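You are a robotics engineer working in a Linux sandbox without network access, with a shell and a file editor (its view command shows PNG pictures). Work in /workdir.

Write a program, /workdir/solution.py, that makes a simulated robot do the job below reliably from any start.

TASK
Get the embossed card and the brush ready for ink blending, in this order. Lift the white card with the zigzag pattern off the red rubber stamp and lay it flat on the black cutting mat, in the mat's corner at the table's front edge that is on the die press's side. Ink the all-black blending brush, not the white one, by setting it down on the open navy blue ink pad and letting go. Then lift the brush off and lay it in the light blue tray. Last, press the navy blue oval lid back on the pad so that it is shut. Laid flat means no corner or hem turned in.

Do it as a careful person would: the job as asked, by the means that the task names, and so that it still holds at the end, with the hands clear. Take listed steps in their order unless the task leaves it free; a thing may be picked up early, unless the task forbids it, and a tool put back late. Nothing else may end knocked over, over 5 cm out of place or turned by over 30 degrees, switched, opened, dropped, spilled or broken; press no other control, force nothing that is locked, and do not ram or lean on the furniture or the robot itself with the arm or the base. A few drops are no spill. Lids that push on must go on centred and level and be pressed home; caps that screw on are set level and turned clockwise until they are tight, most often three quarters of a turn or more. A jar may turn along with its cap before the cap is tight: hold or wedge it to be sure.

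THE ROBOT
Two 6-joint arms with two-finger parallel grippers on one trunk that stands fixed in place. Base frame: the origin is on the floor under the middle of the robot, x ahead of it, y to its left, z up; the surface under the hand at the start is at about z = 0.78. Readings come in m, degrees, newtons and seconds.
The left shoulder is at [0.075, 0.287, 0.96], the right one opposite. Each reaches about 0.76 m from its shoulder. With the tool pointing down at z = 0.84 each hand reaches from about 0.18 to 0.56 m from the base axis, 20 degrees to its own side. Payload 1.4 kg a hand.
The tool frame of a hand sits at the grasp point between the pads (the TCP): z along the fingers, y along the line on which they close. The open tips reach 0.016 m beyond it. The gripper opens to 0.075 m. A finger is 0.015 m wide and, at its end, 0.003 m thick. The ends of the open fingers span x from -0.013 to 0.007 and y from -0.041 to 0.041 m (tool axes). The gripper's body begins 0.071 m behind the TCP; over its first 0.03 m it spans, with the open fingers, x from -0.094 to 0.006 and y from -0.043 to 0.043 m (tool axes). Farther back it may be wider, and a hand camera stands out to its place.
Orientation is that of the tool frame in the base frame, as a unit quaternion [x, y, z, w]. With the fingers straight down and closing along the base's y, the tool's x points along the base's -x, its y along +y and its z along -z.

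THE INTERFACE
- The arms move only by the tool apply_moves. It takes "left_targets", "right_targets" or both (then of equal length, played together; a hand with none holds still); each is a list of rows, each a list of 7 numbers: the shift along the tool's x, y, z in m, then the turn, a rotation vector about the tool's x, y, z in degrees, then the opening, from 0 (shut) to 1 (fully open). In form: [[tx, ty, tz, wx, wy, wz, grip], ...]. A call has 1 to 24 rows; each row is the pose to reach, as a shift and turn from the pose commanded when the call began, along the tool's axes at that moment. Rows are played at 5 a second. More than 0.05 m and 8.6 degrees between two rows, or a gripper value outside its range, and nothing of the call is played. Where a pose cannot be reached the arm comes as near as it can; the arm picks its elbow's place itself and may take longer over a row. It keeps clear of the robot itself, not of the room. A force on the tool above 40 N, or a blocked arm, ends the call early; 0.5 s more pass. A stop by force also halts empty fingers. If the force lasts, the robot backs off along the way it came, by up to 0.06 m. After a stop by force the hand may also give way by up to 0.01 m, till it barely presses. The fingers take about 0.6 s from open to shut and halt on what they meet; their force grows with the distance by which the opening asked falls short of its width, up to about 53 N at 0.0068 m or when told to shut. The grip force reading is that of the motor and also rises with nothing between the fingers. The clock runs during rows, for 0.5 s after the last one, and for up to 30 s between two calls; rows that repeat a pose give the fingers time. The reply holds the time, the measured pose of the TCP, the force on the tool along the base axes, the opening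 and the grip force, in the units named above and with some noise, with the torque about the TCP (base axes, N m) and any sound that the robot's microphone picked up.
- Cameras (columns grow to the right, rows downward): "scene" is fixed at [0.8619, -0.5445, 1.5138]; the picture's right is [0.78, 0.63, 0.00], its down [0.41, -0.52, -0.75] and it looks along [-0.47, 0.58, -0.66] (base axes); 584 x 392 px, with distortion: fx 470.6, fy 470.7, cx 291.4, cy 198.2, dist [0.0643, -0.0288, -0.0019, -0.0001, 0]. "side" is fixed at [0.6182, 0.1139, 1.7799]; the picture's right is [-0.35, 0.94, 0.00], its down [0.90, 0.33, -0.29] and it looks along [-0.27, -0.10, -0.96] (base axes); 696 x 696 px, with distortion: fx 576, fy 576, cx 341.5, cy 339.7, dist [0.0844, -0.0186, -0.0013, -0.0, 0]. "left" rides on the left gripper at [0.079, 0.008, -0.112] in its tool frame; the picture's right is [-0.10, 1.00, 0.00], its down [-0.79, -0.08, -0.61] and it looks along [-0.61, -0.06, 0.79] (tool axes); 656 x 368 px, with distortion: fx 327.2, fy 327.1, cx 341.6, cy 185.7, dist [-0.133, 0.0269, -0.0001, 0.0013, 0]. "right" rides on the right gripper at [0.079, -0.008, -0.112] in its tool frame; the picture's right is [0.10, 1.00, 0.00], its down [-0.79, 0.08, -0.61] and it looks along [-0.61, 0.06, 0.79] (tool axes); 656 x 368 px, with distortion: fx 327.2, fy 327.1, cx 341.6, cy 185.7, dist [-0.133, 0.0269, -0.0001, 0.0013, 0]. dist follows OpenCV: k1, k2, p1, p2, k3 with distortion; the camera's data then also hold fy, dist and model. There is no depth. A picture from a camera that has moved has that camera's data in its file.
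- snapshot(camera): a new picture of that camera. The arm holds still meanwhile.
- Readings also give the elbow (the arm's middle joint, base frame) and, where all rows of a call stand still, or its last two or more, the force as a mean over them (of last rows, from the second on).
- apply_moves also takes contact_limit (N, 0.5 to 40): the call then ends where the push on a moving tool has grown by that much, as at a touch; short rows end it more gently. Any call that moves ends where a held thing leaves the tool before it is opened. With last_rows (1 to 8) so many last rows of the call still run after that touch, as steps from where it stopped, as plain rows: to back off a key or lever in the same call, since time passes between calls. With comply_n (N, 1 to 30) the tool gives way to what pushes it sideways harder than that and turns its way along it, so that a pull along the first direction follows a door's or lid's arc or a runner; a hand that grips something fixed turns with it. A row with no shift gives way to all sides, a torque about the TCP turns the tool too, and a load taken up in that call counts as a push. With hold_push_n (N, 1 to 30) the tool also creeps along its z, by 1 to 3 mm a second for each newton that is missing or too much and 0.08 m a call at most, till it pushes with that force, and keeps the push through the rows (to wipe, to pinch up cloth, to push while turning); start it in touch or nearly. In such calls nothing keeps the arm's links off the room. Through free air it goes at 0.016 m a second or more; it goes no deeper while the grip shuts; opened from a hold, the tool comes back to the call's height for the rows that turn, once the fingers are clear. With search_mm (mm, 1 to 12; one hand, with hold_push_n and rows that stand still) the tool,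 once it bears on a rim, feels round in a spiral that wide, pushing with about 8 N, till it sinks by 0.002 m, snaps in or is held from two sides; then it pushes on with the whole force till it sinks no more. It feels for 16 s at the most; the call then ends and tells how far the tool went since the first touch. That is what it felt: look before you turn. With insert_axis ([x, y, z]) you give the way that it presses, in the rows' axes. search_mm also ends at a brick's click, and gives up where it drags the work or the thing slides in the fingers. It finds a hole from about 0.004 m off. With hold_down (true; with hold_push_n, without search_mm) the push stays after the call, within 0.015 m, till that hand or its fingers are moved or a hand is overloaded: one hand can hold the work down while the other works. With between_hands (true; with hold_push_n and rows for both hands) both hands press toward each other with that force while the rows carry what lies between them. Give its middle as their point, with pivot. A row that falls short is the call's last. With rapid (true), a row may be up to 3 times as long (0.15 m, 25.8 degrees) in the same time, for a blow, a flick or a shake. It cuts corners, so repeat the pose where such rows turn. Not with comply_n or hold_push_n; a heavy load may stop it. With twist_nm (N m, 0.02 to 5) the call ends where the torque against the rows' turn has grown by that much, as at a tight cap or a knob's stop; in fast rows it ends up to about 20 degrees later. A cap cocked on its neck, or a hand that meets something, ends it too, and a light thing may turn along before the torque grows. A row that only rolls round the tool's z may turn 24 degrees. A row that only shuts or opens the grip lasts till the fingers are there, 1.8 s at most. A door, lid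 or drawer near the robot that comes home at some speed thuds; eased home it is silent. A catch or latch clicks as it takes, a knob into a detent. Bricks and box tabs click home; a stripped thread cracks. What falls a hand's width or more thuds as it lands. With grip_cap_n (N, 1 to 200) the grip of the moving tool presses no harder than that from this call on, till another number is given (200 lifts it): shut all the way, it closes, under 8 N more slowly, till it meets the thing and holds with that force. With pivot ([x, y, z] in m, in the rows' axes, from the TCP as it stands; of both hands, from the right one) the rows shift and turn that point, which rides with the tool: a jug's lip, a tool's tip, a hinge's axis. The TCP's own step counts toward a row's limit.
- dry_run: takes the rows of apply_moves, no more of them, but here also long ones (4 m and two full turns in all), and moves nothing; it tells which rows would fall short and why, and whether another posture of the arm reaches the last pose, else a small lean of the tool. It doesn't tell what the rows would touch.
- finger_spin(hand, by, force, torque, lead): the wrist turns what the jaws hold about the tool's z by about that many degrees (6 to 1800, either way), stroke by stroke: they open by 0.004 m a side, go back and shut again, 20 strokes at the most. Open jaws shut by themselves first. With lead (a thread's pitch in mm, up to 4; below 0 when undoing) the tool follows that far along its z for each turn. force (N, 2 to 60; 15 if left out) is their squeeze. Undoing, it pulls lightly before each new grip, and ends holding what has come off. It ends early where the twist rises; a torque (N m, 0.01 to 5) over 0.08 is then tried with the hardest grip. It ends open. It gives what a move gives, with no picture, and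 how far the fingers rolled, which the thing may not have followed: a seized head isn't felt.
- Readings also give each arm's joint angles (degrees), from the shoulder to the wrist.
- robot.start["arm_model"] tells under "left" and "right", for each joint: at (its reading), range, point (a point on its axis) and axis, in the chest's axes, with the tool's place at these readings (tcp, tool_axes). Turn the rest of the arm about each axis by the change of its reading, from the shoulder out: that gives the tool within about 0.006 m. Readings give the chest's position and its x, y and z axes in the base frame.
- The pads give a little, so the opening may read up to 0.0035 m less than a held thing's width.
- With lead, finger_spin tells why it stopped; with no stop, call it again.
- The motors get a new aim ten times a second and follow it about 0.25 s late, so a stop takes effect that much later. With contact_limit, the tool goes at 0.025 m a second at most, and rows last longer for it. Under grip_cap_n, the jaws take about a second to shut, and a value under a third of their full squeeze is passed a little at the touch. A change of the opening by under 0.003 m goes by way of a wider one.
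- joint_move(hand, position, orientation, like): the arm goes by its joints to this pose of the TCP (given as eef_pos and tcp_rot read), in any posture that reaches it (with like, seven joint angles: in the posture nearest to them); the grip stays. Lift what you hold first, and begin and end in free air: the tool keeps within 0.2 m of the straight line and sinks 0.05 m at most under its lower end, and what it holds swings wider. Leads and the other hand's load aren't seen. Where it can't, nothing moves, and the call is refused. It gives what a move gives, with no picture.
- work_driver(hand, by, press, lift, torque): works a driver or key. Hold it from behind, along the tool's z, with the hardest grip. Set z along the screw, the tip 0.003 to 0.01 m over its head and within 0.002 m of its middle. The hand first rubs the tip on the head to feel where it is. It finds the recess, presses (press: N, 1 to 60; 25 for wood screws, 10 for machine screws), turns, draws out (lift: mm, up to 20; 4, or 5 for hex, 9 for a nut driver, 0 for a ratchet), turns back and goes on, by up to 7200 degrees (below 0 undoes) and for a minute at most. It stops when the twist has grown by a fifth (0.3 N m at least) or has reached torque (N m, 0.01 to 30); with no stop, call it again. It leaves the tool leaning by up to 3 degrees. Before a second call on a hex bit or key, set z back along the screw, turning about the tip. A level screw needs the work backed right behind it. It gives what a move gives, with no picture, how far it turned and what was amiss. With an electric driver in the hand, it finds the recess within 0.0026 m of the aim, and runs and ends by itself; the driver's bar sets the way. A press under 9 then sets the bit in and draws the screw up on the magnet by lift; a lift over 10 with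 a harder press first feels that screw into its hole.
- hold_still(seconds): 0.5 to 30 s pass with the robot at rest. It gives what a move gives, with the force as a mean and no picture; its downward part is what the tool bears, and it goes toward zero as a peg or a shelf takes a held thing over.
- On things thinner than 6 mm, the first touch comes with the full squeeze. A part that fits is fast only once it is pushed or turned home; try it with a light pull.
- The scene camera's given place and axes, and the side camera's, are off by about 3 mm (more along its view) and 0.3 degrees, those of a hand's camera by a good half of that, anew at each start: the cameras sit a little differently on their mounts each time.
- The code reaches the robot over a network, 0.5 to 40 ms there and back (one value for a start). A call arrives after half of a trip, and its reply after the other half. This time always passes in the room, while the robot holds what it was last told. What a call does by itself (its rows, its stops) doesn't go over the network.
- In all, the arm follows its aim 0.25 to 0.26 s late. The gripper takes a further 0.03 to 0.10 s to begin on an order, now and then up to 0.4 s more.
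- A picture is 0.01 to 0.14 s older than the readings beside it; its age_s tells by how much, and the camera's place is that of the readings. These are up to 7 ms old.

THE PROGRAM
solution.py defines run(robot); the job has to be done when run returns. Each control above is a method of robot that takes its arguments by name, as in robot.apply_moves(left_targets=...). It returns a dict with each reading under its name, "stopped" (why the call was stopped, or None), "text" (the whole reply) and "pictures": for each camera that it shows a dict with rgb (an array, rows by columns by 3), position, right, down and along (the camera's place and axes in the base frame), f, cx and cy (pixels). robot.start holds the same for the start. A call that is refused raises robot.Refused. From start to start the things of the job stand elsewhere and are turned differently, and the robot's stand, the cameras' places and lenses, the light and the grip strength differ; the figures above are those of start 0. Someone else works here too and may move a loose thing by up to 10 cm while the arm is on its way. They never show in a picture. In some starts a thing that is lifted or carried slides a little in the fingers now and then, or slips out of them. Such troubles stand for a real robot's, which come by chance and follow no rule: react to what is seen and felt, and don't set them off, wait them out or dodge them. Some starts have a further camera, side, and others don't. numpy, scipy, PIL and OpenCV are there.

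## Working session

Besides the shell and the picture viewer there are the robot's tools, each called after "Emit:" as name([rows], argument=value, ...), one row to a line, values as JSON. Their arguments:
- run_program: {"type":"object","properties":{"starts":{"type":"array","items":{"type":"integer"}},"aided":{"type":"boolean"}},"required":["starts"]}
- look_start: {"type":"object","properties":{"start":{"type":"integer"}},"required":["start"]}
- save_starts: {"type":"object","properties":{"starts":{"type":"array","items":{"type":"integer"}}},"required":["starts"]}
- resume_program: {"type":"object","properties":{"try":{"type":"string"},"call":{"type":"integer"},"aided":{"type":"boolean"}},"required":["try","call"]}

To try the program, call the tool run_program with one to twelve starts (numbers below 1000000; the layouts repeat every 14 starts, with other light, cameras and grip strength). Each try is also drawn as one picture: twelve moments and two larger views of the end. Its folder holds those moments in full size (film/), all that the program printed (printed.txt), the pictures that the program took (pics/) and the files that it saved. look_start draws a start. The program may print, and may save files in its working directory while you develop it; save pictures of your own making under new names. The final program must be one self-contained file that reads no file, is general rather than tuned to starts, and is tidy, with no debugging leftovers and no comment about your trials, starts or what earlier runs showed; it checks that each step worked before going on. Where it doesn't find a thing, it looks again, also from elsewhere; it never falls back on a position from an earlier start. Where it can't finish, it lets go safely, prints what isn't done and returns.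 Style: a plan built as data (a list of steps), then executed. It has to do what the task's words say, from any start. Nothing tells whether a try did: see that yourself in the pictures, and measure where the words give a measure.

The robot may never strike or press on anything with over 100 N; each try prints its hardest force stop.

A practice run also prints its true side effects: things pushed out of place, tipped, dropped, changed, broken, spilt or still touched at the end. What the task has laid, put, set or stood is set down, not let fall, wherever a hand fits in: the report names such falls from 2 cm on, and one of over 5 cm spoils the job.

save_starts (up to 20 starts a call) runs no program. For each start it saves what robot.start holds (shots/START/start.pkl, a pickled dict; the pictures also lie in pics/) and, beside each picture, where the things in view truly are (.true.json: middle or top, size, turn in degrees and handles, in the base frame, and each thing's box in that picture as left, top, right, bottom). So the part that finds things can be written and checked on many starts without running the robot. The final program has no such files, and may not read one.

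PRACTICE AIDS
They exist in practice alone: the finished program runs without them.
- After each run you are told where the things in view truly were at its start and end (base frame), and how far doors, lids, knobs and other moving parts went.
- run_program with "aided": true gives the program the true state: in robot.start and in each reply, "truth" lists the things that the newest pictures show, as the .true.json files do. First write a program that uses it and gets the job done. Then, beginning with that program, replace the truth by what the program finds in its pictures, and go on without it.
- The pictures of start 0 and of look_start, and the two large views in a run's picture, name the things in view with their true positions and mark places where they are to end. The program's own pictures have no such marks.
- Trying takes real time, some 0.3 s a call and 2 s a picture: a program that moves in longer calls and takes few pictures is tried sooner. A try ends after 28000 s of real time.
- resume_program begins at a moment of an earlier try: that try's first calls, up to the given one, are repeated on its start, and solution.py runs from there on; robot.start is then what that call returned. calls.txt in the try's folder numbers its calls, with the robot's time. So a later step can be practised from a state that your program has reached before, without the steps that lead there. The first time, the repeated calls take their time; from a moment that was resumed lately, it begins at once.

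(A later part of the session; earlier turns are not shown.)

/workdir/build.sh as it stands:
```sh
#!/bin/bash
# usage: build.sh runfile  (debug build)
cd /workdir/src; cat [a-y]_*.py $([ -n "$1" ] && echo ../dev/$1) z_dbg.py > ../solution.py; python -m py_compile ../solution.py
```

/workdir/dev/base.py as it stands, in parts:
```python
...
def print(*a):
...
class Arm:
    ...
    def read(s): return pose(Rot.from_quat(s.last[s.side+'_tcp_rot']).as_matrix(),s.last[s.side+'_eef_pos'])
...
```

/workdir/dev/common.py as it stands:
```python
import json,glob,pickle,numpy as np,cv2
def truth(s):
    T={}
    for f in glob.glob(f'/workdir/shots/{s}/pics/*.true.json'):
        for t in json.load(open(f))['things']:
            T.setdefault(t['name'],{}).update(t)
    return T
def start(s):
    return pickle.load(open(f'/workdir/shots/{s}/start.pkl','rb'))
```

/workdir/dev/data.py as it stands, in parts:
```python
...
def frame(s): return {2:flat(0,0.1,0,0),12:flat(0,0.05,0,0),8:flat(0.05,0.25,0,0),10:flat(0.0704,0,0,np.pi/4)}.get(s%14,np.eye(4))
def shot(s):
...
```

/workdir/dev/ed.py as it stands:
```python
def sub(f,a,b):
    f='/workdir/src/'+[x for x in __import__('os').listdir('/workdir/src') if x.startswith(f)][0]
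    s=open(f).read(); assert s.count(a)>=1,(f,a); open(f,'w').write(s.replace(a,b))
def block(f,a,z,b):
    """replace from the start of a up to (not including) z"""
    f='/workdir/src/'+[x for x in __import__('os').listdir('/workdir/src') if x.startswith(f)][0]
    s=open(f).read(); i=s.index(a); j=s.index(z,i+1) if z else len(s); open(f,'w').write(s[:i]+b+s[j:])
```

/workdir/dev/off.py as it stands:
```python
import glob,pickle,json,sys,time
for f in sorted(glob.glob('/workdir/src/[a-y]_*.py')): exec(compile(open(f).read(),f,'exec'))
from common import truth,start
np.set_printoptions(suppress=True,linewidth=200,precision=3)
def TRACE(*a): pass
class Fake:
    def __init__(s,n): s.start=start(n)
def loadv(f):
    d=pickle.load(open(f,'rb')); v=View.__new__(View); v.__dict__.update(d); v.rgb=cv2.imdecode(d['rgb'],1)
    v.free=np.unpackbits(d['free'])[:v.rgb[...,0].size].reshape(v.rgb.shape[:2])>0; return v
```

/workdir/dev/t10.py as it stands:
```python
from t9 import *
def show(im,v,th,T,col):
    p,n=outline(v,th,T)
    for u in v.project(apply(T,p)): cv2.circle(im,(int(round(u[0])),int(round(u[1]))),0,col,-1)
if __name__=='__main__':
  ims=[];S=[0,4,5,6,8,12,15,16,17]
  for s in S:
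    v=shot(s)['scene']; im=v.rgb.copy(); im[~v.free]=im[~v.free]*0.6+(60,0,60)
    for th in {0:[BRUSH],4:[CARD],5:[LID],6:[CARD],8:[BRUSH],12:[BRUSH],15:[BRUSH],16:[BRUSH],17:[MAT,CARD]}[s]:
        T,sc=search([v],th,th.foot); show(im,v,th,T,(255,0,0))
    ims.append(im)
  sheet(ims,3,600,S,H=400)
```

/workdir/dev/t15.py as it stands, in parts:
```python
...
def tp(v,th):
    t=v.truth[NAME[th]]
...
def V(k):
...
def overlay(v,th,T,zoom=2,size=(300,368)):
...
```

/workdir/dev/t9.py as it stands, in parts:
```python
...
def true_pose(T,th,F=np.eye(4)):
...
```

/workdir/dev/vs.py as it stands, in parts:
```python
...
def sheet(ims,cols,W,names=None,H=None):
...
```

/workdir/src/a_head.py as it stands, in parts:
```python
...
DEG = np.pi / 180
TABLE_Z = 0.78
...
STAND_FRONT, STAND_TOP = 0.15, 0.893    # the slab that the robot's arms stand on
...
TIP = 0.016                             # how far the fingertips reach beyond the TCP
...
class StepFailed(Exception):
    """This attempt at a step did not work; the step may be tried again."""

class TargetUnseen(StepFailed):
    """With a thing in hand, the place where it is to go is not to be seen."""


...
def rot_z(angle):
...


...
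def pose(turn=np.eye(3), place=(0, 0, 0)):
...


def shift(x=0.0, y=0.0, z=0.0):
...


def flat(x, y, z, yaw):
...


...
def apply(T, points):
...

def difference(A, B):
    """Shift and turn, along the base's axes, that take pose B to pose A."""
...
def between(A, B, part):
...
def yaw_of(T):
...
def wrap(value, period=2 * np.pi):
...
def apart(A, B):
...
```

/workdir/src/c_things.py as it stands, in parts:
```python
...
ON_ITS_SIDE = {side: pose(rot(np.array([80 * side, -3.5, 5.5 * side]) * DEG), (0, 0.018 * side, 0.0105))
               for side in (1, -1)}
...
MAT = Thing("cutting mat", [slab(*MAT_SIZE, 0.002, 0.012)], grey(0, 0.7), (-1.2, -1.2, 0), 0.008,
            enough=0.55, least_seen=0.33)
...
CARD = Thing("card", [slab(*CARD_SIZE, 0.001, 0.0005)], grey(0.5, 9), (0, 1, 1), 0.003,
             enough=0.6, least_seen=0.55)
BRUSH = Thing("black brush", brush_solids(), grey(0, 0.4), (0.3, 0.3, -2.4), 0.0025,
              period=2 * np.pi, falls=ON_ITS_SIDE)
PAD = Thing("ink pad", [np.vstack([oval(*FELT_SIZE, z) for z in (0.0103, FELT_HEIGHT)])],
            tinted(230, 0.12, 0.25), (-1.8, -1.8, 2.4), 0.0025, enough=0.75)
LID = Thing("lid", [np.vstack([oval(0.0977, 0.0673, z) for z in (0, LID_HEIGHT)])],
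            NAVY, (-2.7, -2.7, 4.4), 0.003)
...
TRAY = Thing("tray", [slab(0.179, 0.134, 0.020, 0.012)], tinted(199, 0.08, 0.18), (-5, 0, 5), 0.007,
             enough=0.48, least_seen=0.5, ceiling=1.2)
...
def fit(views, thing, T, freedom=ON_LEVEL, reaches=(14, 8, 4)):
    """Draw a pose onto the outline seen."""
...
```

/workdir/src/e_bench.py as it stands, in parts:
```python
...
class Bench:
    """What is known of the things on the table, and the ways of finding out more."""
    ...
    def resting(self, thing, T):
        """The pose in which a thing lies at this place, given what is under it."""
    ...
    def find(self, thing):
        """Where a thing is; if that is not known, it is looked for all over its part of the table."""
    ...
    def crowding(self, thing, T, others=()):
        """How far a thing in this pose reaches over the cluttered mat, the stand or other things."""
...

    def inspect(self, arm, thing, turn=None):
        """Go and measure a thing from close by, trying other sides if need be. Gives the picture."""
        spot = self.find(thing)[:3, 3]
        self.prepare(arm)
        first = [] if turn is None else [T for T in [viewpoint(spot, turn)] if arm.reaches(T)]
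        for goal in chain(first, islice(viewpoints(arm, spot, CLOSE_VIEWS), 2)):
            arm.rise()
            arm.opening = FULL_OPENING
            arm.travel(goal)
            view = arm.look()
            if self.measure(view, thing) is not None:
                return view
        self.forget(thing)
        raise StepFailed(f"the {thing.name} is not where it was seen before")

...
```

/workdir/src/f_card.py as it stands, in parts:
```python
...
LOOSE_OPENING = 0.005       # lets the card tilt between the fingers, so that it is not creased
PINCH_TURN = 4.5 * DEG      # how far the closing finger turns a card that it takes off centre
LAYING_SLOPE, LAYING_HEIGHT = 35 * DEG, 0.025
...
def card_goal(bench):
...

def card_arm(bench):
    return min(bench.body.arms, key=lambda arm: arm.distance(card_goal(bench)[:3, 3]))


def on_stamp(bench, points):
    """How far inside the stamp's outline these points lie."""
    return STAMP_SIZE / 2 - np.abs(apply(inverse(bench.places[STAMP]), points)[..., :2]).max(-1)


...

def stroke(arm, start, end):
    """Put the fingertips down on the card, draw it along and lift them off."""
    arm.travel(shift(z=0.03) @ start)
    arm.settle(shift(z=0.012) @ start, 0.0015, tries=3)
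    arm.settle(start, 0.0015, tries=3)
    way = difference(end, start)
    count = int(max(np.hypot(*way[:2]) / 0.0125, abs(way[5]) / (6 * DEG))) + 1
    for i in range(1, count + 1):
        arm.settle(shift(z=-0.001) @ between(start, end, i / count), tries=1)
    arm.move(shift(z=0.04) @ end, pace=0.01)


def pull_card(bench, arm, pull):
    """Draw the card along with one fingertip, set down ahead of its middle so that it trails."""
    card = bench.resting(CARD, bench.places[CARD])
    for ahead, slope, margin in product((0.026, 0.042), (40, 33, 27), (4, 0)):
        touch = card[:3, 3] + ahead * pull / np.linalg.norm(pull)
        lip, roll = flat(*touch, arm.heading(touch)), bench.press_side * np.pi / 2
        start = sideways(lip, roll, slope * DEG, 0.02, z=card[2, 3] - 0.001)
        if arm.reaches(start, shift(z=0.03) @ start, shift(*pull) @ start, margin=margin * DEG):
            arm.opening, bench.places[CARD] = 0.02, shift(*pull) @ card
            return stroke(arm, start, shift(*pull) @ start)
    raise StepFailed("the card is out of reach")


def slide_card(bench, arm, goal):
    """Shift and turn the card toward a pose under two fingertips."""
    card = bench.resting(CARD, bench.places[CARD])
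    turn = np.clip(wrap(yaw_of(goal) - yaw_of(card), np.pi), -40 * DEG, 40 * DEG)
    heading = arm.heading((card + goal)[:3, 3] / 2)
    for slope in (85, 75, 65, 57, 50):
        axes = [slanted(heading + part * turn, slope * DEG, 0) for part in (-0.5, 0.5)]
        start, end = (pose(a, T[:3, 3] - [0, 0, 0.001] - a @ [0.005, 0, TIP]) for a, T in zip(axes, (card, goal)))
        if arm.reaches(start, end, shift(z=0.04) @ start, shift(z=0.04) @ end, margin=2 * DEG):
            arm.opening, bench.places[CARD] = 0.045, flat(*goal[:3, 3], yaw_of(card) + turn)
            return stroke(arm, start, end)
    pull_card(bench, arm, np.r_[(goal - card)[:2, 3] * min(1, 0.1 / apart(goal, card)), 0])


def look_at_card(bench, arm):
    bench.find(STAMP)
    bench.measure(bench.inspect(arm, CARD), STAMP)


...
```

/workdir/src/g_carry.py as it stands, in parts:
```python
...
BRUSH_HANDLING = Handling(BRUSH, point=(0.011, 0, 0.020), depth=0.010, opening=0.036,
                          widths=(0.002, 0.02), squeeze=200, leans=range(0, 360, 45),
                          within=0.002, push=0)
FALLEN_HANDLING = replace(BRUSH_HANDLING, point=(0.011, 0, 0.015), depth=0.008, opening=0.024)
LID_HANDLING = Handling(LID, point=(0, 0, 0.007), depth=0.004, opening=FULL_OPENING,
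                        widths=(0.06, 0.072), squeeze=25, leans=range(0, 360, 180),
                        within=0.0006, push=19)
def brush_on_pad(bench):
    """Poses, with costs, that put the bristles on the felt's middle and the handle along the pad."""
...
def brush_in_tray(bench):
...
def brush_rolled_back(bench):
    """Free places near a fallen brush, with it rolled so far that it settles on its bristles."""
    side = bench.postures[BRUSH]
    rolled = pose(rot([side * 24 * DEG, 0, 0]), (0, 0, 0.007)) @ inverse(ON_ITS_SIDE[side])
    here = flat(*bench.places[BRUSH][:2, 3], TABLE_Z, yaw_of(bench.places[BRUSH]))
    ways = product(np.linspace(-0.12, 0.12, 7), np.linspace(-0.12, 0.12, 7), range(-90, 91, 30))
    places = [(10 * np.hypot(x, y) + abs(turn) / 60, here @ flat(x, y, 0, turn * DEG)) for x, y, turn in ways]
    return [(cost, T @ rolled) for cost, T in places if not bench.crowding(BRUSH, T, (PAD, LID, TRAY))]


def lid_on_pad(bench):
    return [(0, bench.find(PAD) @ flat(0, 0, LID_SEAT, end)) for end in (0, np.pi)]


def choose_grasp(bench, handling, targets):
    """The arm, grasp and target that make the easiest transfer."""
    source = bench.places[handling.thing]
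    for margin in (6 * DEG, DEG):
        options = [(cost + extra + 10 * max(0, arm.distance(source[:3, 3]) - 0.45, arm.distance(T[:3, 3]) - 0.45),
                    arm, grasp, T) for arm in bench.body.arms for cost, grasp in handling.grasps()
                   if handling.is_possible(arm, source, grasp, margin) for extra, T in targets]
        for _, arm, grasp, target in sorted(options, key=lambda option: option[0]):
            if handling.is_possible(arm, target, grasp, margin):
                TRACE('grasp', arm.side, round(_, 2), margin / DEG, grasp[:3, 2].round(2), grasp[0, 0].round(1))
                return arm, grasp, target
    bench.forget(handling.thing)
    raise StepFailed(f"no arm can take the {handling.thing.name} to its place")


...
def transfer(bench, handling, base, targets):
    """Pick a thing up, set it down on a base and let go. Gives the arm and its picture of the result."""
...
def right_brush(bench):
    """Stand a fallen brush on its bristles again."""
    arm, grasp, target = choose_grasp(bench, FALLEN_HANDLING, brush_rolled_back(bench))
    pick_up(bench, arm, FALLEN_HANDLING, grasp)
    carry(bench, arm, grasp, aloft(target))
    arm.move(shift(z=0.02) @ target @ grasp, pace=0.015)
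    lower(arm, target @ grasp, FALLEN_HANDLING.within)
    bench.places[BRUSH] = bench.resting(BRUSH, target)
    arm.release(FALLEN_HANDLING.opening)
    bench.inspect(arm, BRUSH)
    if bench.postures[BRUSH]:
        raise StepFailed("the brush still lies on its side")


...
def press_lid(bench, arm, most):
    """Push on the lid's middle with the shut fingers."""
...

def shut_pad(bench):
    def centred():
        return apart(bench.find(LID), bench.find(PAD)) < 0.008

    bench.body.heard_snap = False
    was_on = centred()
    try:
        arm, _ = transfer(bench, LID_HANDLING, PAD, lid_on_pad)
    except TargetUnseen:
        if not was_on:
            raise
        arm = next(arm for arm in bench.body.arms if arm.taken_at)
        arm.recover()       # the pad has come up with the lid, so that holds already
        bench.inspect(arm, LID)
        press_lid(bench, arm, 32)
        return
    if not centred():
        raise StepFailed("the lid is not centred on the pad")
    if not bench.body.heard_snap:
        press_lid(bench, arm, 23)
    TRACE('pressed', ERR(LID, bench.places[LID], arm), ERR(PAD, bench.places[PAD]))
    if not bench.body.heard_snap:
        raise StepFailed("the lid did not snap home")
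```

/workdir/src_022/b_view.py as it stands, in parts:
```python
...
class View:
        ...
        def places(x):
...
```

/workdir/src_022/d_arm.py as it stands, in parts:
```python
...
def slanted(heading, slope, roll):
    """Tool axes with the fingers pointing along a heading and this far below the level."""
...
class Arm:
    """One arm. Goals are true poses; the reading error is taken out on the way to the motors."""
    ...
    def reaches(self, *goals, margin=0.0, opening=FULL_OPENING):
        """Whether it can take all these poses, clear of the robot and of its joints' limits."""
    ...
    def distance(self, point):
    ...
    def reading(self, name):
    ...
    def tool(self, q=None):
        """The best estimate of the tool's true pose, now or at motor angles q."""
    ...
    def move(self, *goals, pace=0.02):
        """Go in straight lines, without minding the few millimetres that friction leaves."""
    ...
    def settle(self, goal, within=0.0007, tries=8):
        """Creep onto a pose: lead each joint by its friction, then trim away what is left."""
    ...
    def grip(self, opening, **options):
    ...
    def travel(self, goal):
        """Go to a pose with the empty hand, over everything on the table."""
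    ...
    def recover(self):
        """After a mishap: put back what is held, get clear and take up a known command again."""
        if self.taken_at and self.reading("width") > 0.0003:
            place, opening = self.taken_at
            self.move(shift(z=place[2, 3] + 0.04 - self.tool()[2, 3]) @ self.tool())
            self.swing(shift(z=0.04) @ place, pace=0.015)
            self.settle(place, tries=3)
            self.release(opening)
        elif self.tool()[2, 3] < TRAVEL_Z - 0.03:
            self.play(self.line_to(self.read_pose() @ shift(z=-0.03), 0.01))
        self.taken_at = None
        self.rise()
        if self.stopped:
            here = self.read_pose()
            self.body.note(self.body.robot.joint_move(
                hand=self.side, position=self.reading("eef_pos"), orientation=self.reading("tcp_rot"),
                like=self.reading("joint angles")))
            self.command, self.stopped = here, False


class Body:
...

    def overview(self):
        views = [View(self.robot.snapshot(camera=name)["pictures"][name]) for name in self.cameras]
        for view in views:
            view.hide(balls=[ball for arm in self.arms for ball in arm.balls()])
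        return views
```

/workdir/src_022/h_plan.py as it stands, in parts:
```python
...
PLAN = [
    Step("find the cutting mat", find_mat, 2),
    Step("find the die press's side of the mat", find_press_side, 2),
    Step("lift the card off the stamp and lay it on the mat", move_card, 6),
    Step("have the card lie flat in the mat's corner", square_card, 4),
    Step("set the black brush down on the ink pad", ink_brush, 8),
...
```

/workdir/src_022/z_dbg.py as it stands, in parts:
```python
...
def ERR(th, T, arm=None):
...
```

```bash
cd /workdir; for d in runs/02[0-2]*; do grep -B3 "pressed" $d/out.txt | grep "fit lid" | tail -1 | awk '{printf "%s/%s ",$4,$5}'; done; cd dev; python - <<'E'
from ed import *
sub('g','''    bench.places[BRUSH] = bench.resting(BRUSH, target)
''','''    bench.places[BRUSH] = bench.resting(BRUSH, target @ lying)
''')
sub('g','''    arm, grasp, target = choose_grasp(bench, FALLEN_HANDLING, brush_rolled_back(bench))
''','''    lying = ON_ITS_SIDE[bench.postures[BRUSH]]
    arm, grasp, target = choose_grasp(bench, FALLEN_HANDLING, brush_rolled_back(bench))
''')
from t15 import *
v=V('024_36:197'); T=fit([v],LID,flat(0.456,0.23,0.788,93*DEG)).pose
v2=V('022_28:224'); T2=fit([v2],LID,tp(v2,LID),reaches=(24,10,4)).pose
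sheet([overlay(v,LID,T),overlay(v2,LID,T2)],2,600,H=736)
E
```

```text
0.89/1.0 0.96/1.0 0.94/1.0 0.84/1.0 0.94/1.0 0.95/1.0 0.94/1.0 0.92/1.0 0.65/1.0 0.96/1.0 0.78/1.0 
```

View /workdir/dev/t.png

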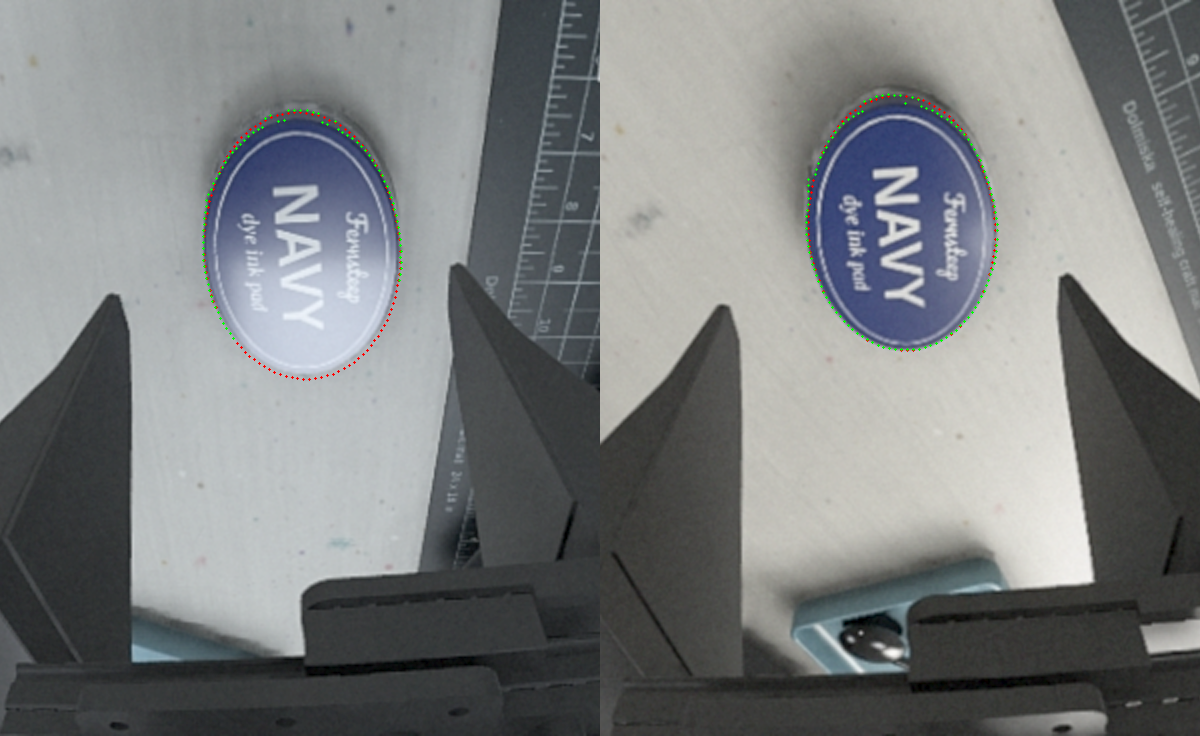

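```bash
cd /workdir; python - <<'E'
import re,glob,numpy as np,collections
D=collections.defaultdict(list)
for d in sorted(glob.glob('runs/01[6-7]*')+glob.glob('runs/02[0-2]*')):
    for l in open(d+'/out.txt'):
        m=re.match(r'\[(\d+)\]\s+fit ([a-z ]+) ([\d.]+) ([\d.]+) at.*ERR \[([^]]*)\]',l)
        if m and glob.glob(f'{d}/v{int(m[1]):03d}_*t.pkl'):
            e=np.array(m[5].split(),float)
            if np.hypot(*e[:2])<15 and float(m[4])>0.3: D[m[2]].append((float(m[3]),float(m[4]),d[5:]+':'+m[1]))
        m=re.match(r'\[(\d+)\] in hand ([\d.]+)',l)
        if m: D['in hand'].append((float(m[2]),1,d[5:]+':'+m[1]))
for k,v in D.items(): print(k,len(v),sorted(v)[:7])
E
```

```text
card 169 [(0.23, 0.86, '017_start25:237'), (0.37, 0.55, '022_start32:53'), (0.41, 0.58, '016_start4:51'), (0.42, 0.56, '017_start17:50'), (0.47, 0.57, '022_start28:41'), (0.53, 0.58, '017_start27:40'), (0.62, 0.55, '022_start34:40')]
rubber stamp 67 [(0.45, 0.65, '016_start8:24'), (0.49, 0.6, '017_start24:23'), (0.5, 0.59, '017_start24:37'), (0.5, 0.6, '021_start12:36'), (0.5, 0.63, '022_start30:22'), (0.51, 0.6, '017_start12:37'), (0.51, 0.61, '022_start38:22')]
ink pad 183 [(0.85, 0.62, '017_start25:121'), (0.87, 0.33, '017_start25:112'), (0.9, 0.61, '016_start6:138'), (0.91, 0.62, '016_start4:125'), (0.91, 0.62, '022_start31:140'), (0.91, 0.62, '022_start40:115'), (0.91, 0.64, '016_start7:131')]
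black brush 201 [(0.23, 1.0, '016_start4:141'), (0.26, 1.0, '022_start36:188'), (0.4, 0.9, '022_start36:156'), (0.44, 1.0, '022_start36:185'), (0.45, 1.0, '022_start36:185'), (0.51, 0.85, '022_start36:132'), (0.52, 0.95, '022_start36:156')]
in hand 192 [(0.25, 1, '022_start36:172'), (0.3, 1, '022_start36:176'), (0.57, 1, '017_start11:121'), (0.58, 1, '017_start25:112'), (0.66, 1, '022_start31:205'), (0.71, 1, '017_start24:145'), (0.73, 1, '016_start4:116')]
tray 120 [(0.76, 0.69, '017_start33:172'), (0.77, 0.74, '017_start33:142'), (0.77, 0.84, '022_start30:146'), (0.78, 0.4, '017_start17:150'), (0.79, 0.51, '017_start12:166'), (0.8, 0.57, '017_start11:162'), (0.8, 0.7, '017_start19:138')]
lid 93 [(0.13, 1.0, '016_start2:178'), (0.58, 1.0, '016_start8:200'), (0.58, 1.0, '016_start8:200'), (0.6, 1.0, '017_start15:240'), (0.61, 1.0, '017_start15:240'), (0.65, 1.0, '022_start38:198'), (0.69, 1.0, '017_start24:221')]
```

```bash
cd /workdir/dev; python - <<'E'
from ed import *
sub('a','''class TargetUnseen''','''class NoGrasp(StepFailed):
    """No arm can both take a thing and set it in its place."""


class TargetUnseen''')
sub('g','''    raise StepFailed(f"no arm can take''','''    raise NoGrasp(f"no arm can take''')
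block('f','def stroke(','def pull_card','''def stroke(arm, start, end):
    """Put the fingertips down on a thing, draw it along and lift them off."""
    arm.travel(shift(z=0.03) @ start)
    arm.settle(shift(z=0.012) @ start, 0.0015, tries=3)
    arm.settle(start, 0.0015, tries=3)
    way = difference(end, start)
    count = int(max(np.hypot(*way[:2]) / 0.0125, abs(way[5]) / (6 * DEG))) + 1
    for i in range(1, count + 1):
        arm.settle(shift(z=-0.001) @ between(start, end, i / count), tries=1)
    arm.move(shift(z=0.04) @ end, pace=0.01)


''')
block('f','def slide_card','def look_at_card','''def slide(bench, arm, thing, goal):
    """Shift and turn a flat thing toward a pose under two fingertips. Gives whether it could."""
    here = bench.resting(thing, bench.places[thing])
    turn = np.clip(wrap(yaw_of(goal) - yaw_of(here), np.pi), -40 * DEG, 40 * DEG)
    heading = arm.heading((here + goal)[:3, 3] / 2)
    touch = [0, 0, np.vstack(thing.solids)[:, 2].max() - 0.002]
    for facing, slope in product((heading, heading / 2, 0), (85, 75, 65, 57, 50, 100)):
        axes = [slanted(facing + part * turn, slope * DEG, 0) for part in (-0.5, 0.5)]
        start, end = (pose(a, apply(T, touch) - a @ [0.005, 0, TIP]) for a, T in zip(axes, (here, goal)))
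        if arm.reaches(start, end, shift(z=0.04) @ start, shift(z=0.04) @ end,
                       margin=2 * DEG, opening=SLIDING_OPENING):
            arm.opening, bench.places[thing] = SLIDING_OPENING, flat(*goal[:3, 3], yaw_of(here) + turn)
            stroke(arm, start, end)
            return True
    return False


''')
sub('f','''        slide_card(bench, arm, goal)
''','''        if not slide(bench, arm, CARD, goal):
            way = (goal - bench.places[CARD])[:2, 3]
            pull_card(bench, arm, np.r_[way * min(1, 0.1 / np.linalg.norm(way)), 0])
''')
sub('f','''PINCH_TURN =''','''SLIDING_OPENING = 0.045
PINCH_TURN =''')
block('f','def card_arm','def on_stamp','')
sub('f','card_arm(bench)','bench.body.nearest(card_goal(bench))')
sub('d','''    def overview(self):''','''    def nearest(self, T):
        return min(self.arms, key=lambda arm: arm.distance(T[:3, 3]))

    def overview(self):''')
sub('d','''if self.taken_at and self.reading("width") > 0.0003:''','''if self.taken_at and self.grip(0) > 0.0003:''')
sub('e','''    def inspect(self''','''    def free_places(self, thing, others):
        """Poses near a thing, the nearest first, in which it would lie on the bare table."""
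        here = flat(*self.places[thing][:2, 3], TABLE_Z, yaw_of(self.places[thing]))
        steps = np.linspace(-0.12, 0.12, 7)
        ways = sorted((10 * np.hypot(x, y) + abs(turn), x, y, turn)
                      for x, y, turn in product(steps, steps, np.linspace(-90, 90, 7) * DEG))
        places = [(cost, here @ flat(x, y, 0, turn)) for cost, x, y, turn in ways]
        return [(cost, T) for cost, T in places if not self.crowding(thing, T, others)]

    def inspect(self''')
block('g','''    here = flat(*bench.places[BRUSH]''','def lid_on_pad','''    return [(cost, T @ rolled) for cost, T in bench.free_places(BRUSH, (PAD, LID, TRAY))]


''')
block('g','def shut_pad',None,'''def draw_lid_out(bench):
    """Slide the lid away from the robot's stand, which leaves the open hand no room."""
    arm = bench.body.nearest(bench.find(LID))
    bench.inspect(arm, LID)
    goals = [T for _, T in bench.free_places(LID, (PAD, TRAY)) if T[0, 3] > STAND_FRONT + 0.11]
    if not any(slide(bench, arm, LID, goal) for goal in goals[:8]):
        raise StepFailed("the lid is out of reach")


def shut_pad(bench):
    def lid_offset():
        return apart(bench.find(LID), bench.find(PAD))

    bench.body.heard_snap = False
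    was_on = lid_offset() < 0.015
    try:
        arm, _ = transfer(bench, LID_HANDLING, PAD, lid_on_pad)
    except NoGrasp:
        draw_lid_out(bench)
        raise
    except TargetUnseen:
        if not was_on:
            raise
        arm = next(arm for arm in bench.body.arms if arm.taken_at)
        arm.recover()       # the pad has come up with the lid, so that holds already
        bench.inspect(arm, LID)
        press_lid(bench, arm, 32)
        return
    if not bench.body.heard_snap and lid_offset() < 0.008:
        press_lid(bench, arm, 23)
    TRACE('pressed', ERR(LID, bench.places[LID], arm), ERR(PAD, bench.places[PAD]))
    if not bench.body.heard_snap:
        raise StepFailed("the lid did not snap home")


''')
E
cat > t35.py <<'E'
from t10 import *
import off,sys
off.TRACE=lambda *a:None
off.stroke=lambda *a:None
Bench.forget=lambda *a:None; Bench.inspect=lambda *a:None
rng=np.random.default_rng(int(sys.argv[1])); bad=0;n=0;worst=0;sl=0
for s in range(14):
    b=Bench(Fake(s)); T=shot(s)['scene'].truth; b.press_side=1
    P={th:true_pose(T,th,frame(s)) for th in (MAT,BRUSH,PAD,LID,TRAY)}
    for k in range(12):
        b.places=dict(P); th=(BRUSH,LID,LID)[k%3]; b.postures[BRUSH]=0
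        for _ in range(50):
            a=rng.uniform(0,7); r=rng.uniform(.04,.1); N=shift(r*np.cos(a),r*np.sin(a))@P[th]@pose(rot_z(rng.uniform(-.4,.4)))
            if b.crowding(th,N,[o for o in (BRUSH,PAD,LID,TRAY) if o is not th])<0.008: b.places[th]=N; break
        t0=time.time(); n+=1; w=b.places[th]
        try:
            if th is BRUSH:
                b.postures[BRUSH]=int(rng.choice([1,-1])); choose_grasp(b,FALLEN_HANDLING,brush_rolled_back(b)); choose_grasp(b,FALLEN_HANDLING,brush_in_tray(b))
            else:
                try: choose_grasp(b,LID_HANDLING,lid_on_pad(b))
                except NoGrasp:
                    sl+=1; draw_lid_out(b); choose_grasp(b,LID_HANDLING,lid_on_pad(b))
        except StepFailed as e: bad+=1; print(s,th.name,w[:2,3].round(2),round(yaw_of(w)/DEG),e,b.places[th][:2,3].round(2))
        worst=max(worst,time.time()-t0)
print(bad,sl,n,worst)
E
python t35.py 1 > a.txt & python t35.py 2 > b.txt; wait; cat a.txt b.txt
```

```text
0 black brush [0.2  0.09] 60 no arm can take the black brush to its place [0.2  0.09]
6 black brush [0.24 0.21] 59 no arm can take the black brush to its place [0.24 0.21]
9 black brush [0.44 0.22] -167 no arm can take the black brush to its place [0.44 0.22]
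10 black brush [0.21 0.36] -46 no arm can take the black brush to its place [0.21 0.36]
11 black brush [0.28 0.2 ] -177 no arm can take the black brush to its place [0.28 0.2 ]
5 33 168 2.794604539871216
6 black brush [0.26 0.24] 33 no arm can take the black brush to its place [0.26 0.24]
9 black brush [0.41 0.28] 177 no arm can take the black brush to its place [0.41 0.28]
9 black brush [0.45 0.21] -167 no arm can take the black brush to its place [0.45 0.21]
9 black brush [0.32 0.26] -172 no arm can take the black brush to its place [0.32 0.26]
10 black brush [0.24 0.35] -55 no arm can take the black brush to its place [0.24 0.35]
11 black brush [0.42 0.19] -150 no arm can take the black brush to its place [0.42 0.19]
11 black brush [0.36 0.24] -146 no arm can take the black brush to its place [0.36 0.24]
7 29 168 2.132803440093994
```

```bash
cd /workdir/dev; python - <<'E'
s=open('t35.py').read()
s=s.replace("th=(BRUSH,LID,LID)[k%3]","th=BRUSH").replace("        for _ in range(50):","        B=P[th] if k%2 else (lambda t:flat(*t[:2,3],TABLE_Z,yaw_of(t)))(choose_grasp(b,BRUSH_HANDLING,brush_on_pad(b))[2])\n        for _ in range(50):").replace("@P[th]@","@B@")
s=s.replace("choose_grasp(b,FALLEN_HANDLING,brush_rolled_back(b)); choose_grasp(b,FALLEN_HANDLING,brush_in_tray(b))","choose_grasp(b,FALLEN_HANDLING,(brush_rolled_back if k%2 else brush_in_tray)(b))").replace("print(s,th","print(s,k%2,th")
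open('t36.py','w').write(s)
E
python t36.py 1 > a.txt & python t36.py 2 > b.txt; wait; cat a.txt b.txt
cat > x_drop.py <<'E'
# staged mishaps, for testing the recovery: the fingers are opened once in the middle of a carry
import random
_play = Arm.play
_STAGE = {}
def _p(self, commands, **o):
    s = _STAGE
    if s.get('step') == s.get('now') and self.taken_at and self.opening == 0 and not s.get('done') and self.tool()[2, 3] > 0.815:
        s['rows'] -= len(commands)
        if s['rows'] < 0:
            s['done'] = True; k = len(commands) + s['rows']
            if k > 0: _play(self, commands[:k])
            self.opening = min(0.075, self.reading('width') + 0.02); _play(self, [self.command] * 3)
            self.opening = 0; _play(self, [self.command] * 2)
            TRACE('DROPPED', self.tool()[:3, 3].round(3))
            self.command, self.lead, self.stopped = self.command, np.zeros(6), True
            raise StepFailed('staged drop')
    _play(self, commands, **o)
Arm.play = _p
_co = carry_out
def carry_out(bench, step):
    _STAGE['now'] = step.action
    if step.action is shut_pad and _STAGE['step'] == 'lid in':
        arm = bench.body.nearest(bench.find(LID)); bench.inspect(arm, LID)
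        TRACE('STAGED', slide(bench, arm, LID, shift(0.2 - bench.places[LID][0, 3]) @ bench.resting(LID, bench.places[LID])))
    return _co(bench, step)
_run0 = run
def run(robot):
    r = random.Random(str(robot.start['left_eef_pos']) + str(robot.start['left_contact_force']))
    _STAGE.update(step=r.choice([ink_brush, put_brush_away, shut_pad, shut_pad, move_card, 'lid in']), rows=r.randint(0, 22))
    print('staged', getattr(_STAGE['step'], '__name__', 'lid in'), _STAGE['rows'])
    if _STAGE['step'] is not move_card: PLAN[:] = [s for s in PLAN if s.action not in (move_card, square_card)]
    else: PLAN[:] = PLAN[:4]
    _run0(robot)


E
cd ..; ./build.sh x_drop.py
```

```text
1 1 black brush [0.22 0.19] -52 no arm can take the black brush to its place [0.22 0.19]
1 1 black brush [0.24 0.22] -48 no arm can take the black brush to its place [0.24 0.22]
10 1 black brush [0.23 0.39] -84 no arm can take the black brush to its place [0.23 0.39]
10 1 black brush [0.23 0.45] -79 no arm can take the black brush to its place [0.23 0.45]
4 0 168 2.236199140548706
0 1 black brush [0.22 0.07] 72 no arm can take the black brush to its place [0.22 0.07]
1 1 black brush [0.26 0.2 ] -58 no arm can take the black brush to its place [0.26 0.2 ]
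1 1 black brush [0.23 0.17] -25 no arm can take the black brush to its place [0.23 0.17]
1 1 black brush [0.21 0.16] -59 no arm can take the black brush to its place [0.21 0.16]
2 1 black brush [0.21 0.17] -42 no arm can take the black brush to its place [0.21 0.17]
6 1 black brush [0.25 0.2 ] 28 no arm can take the black brush to its place [0.25 0.2 ]
10 1 black brush [0.2  0.36] -75 no arm can take the black brush to its place [0.2  0.36]
7 0 168 1.623936653137207
```

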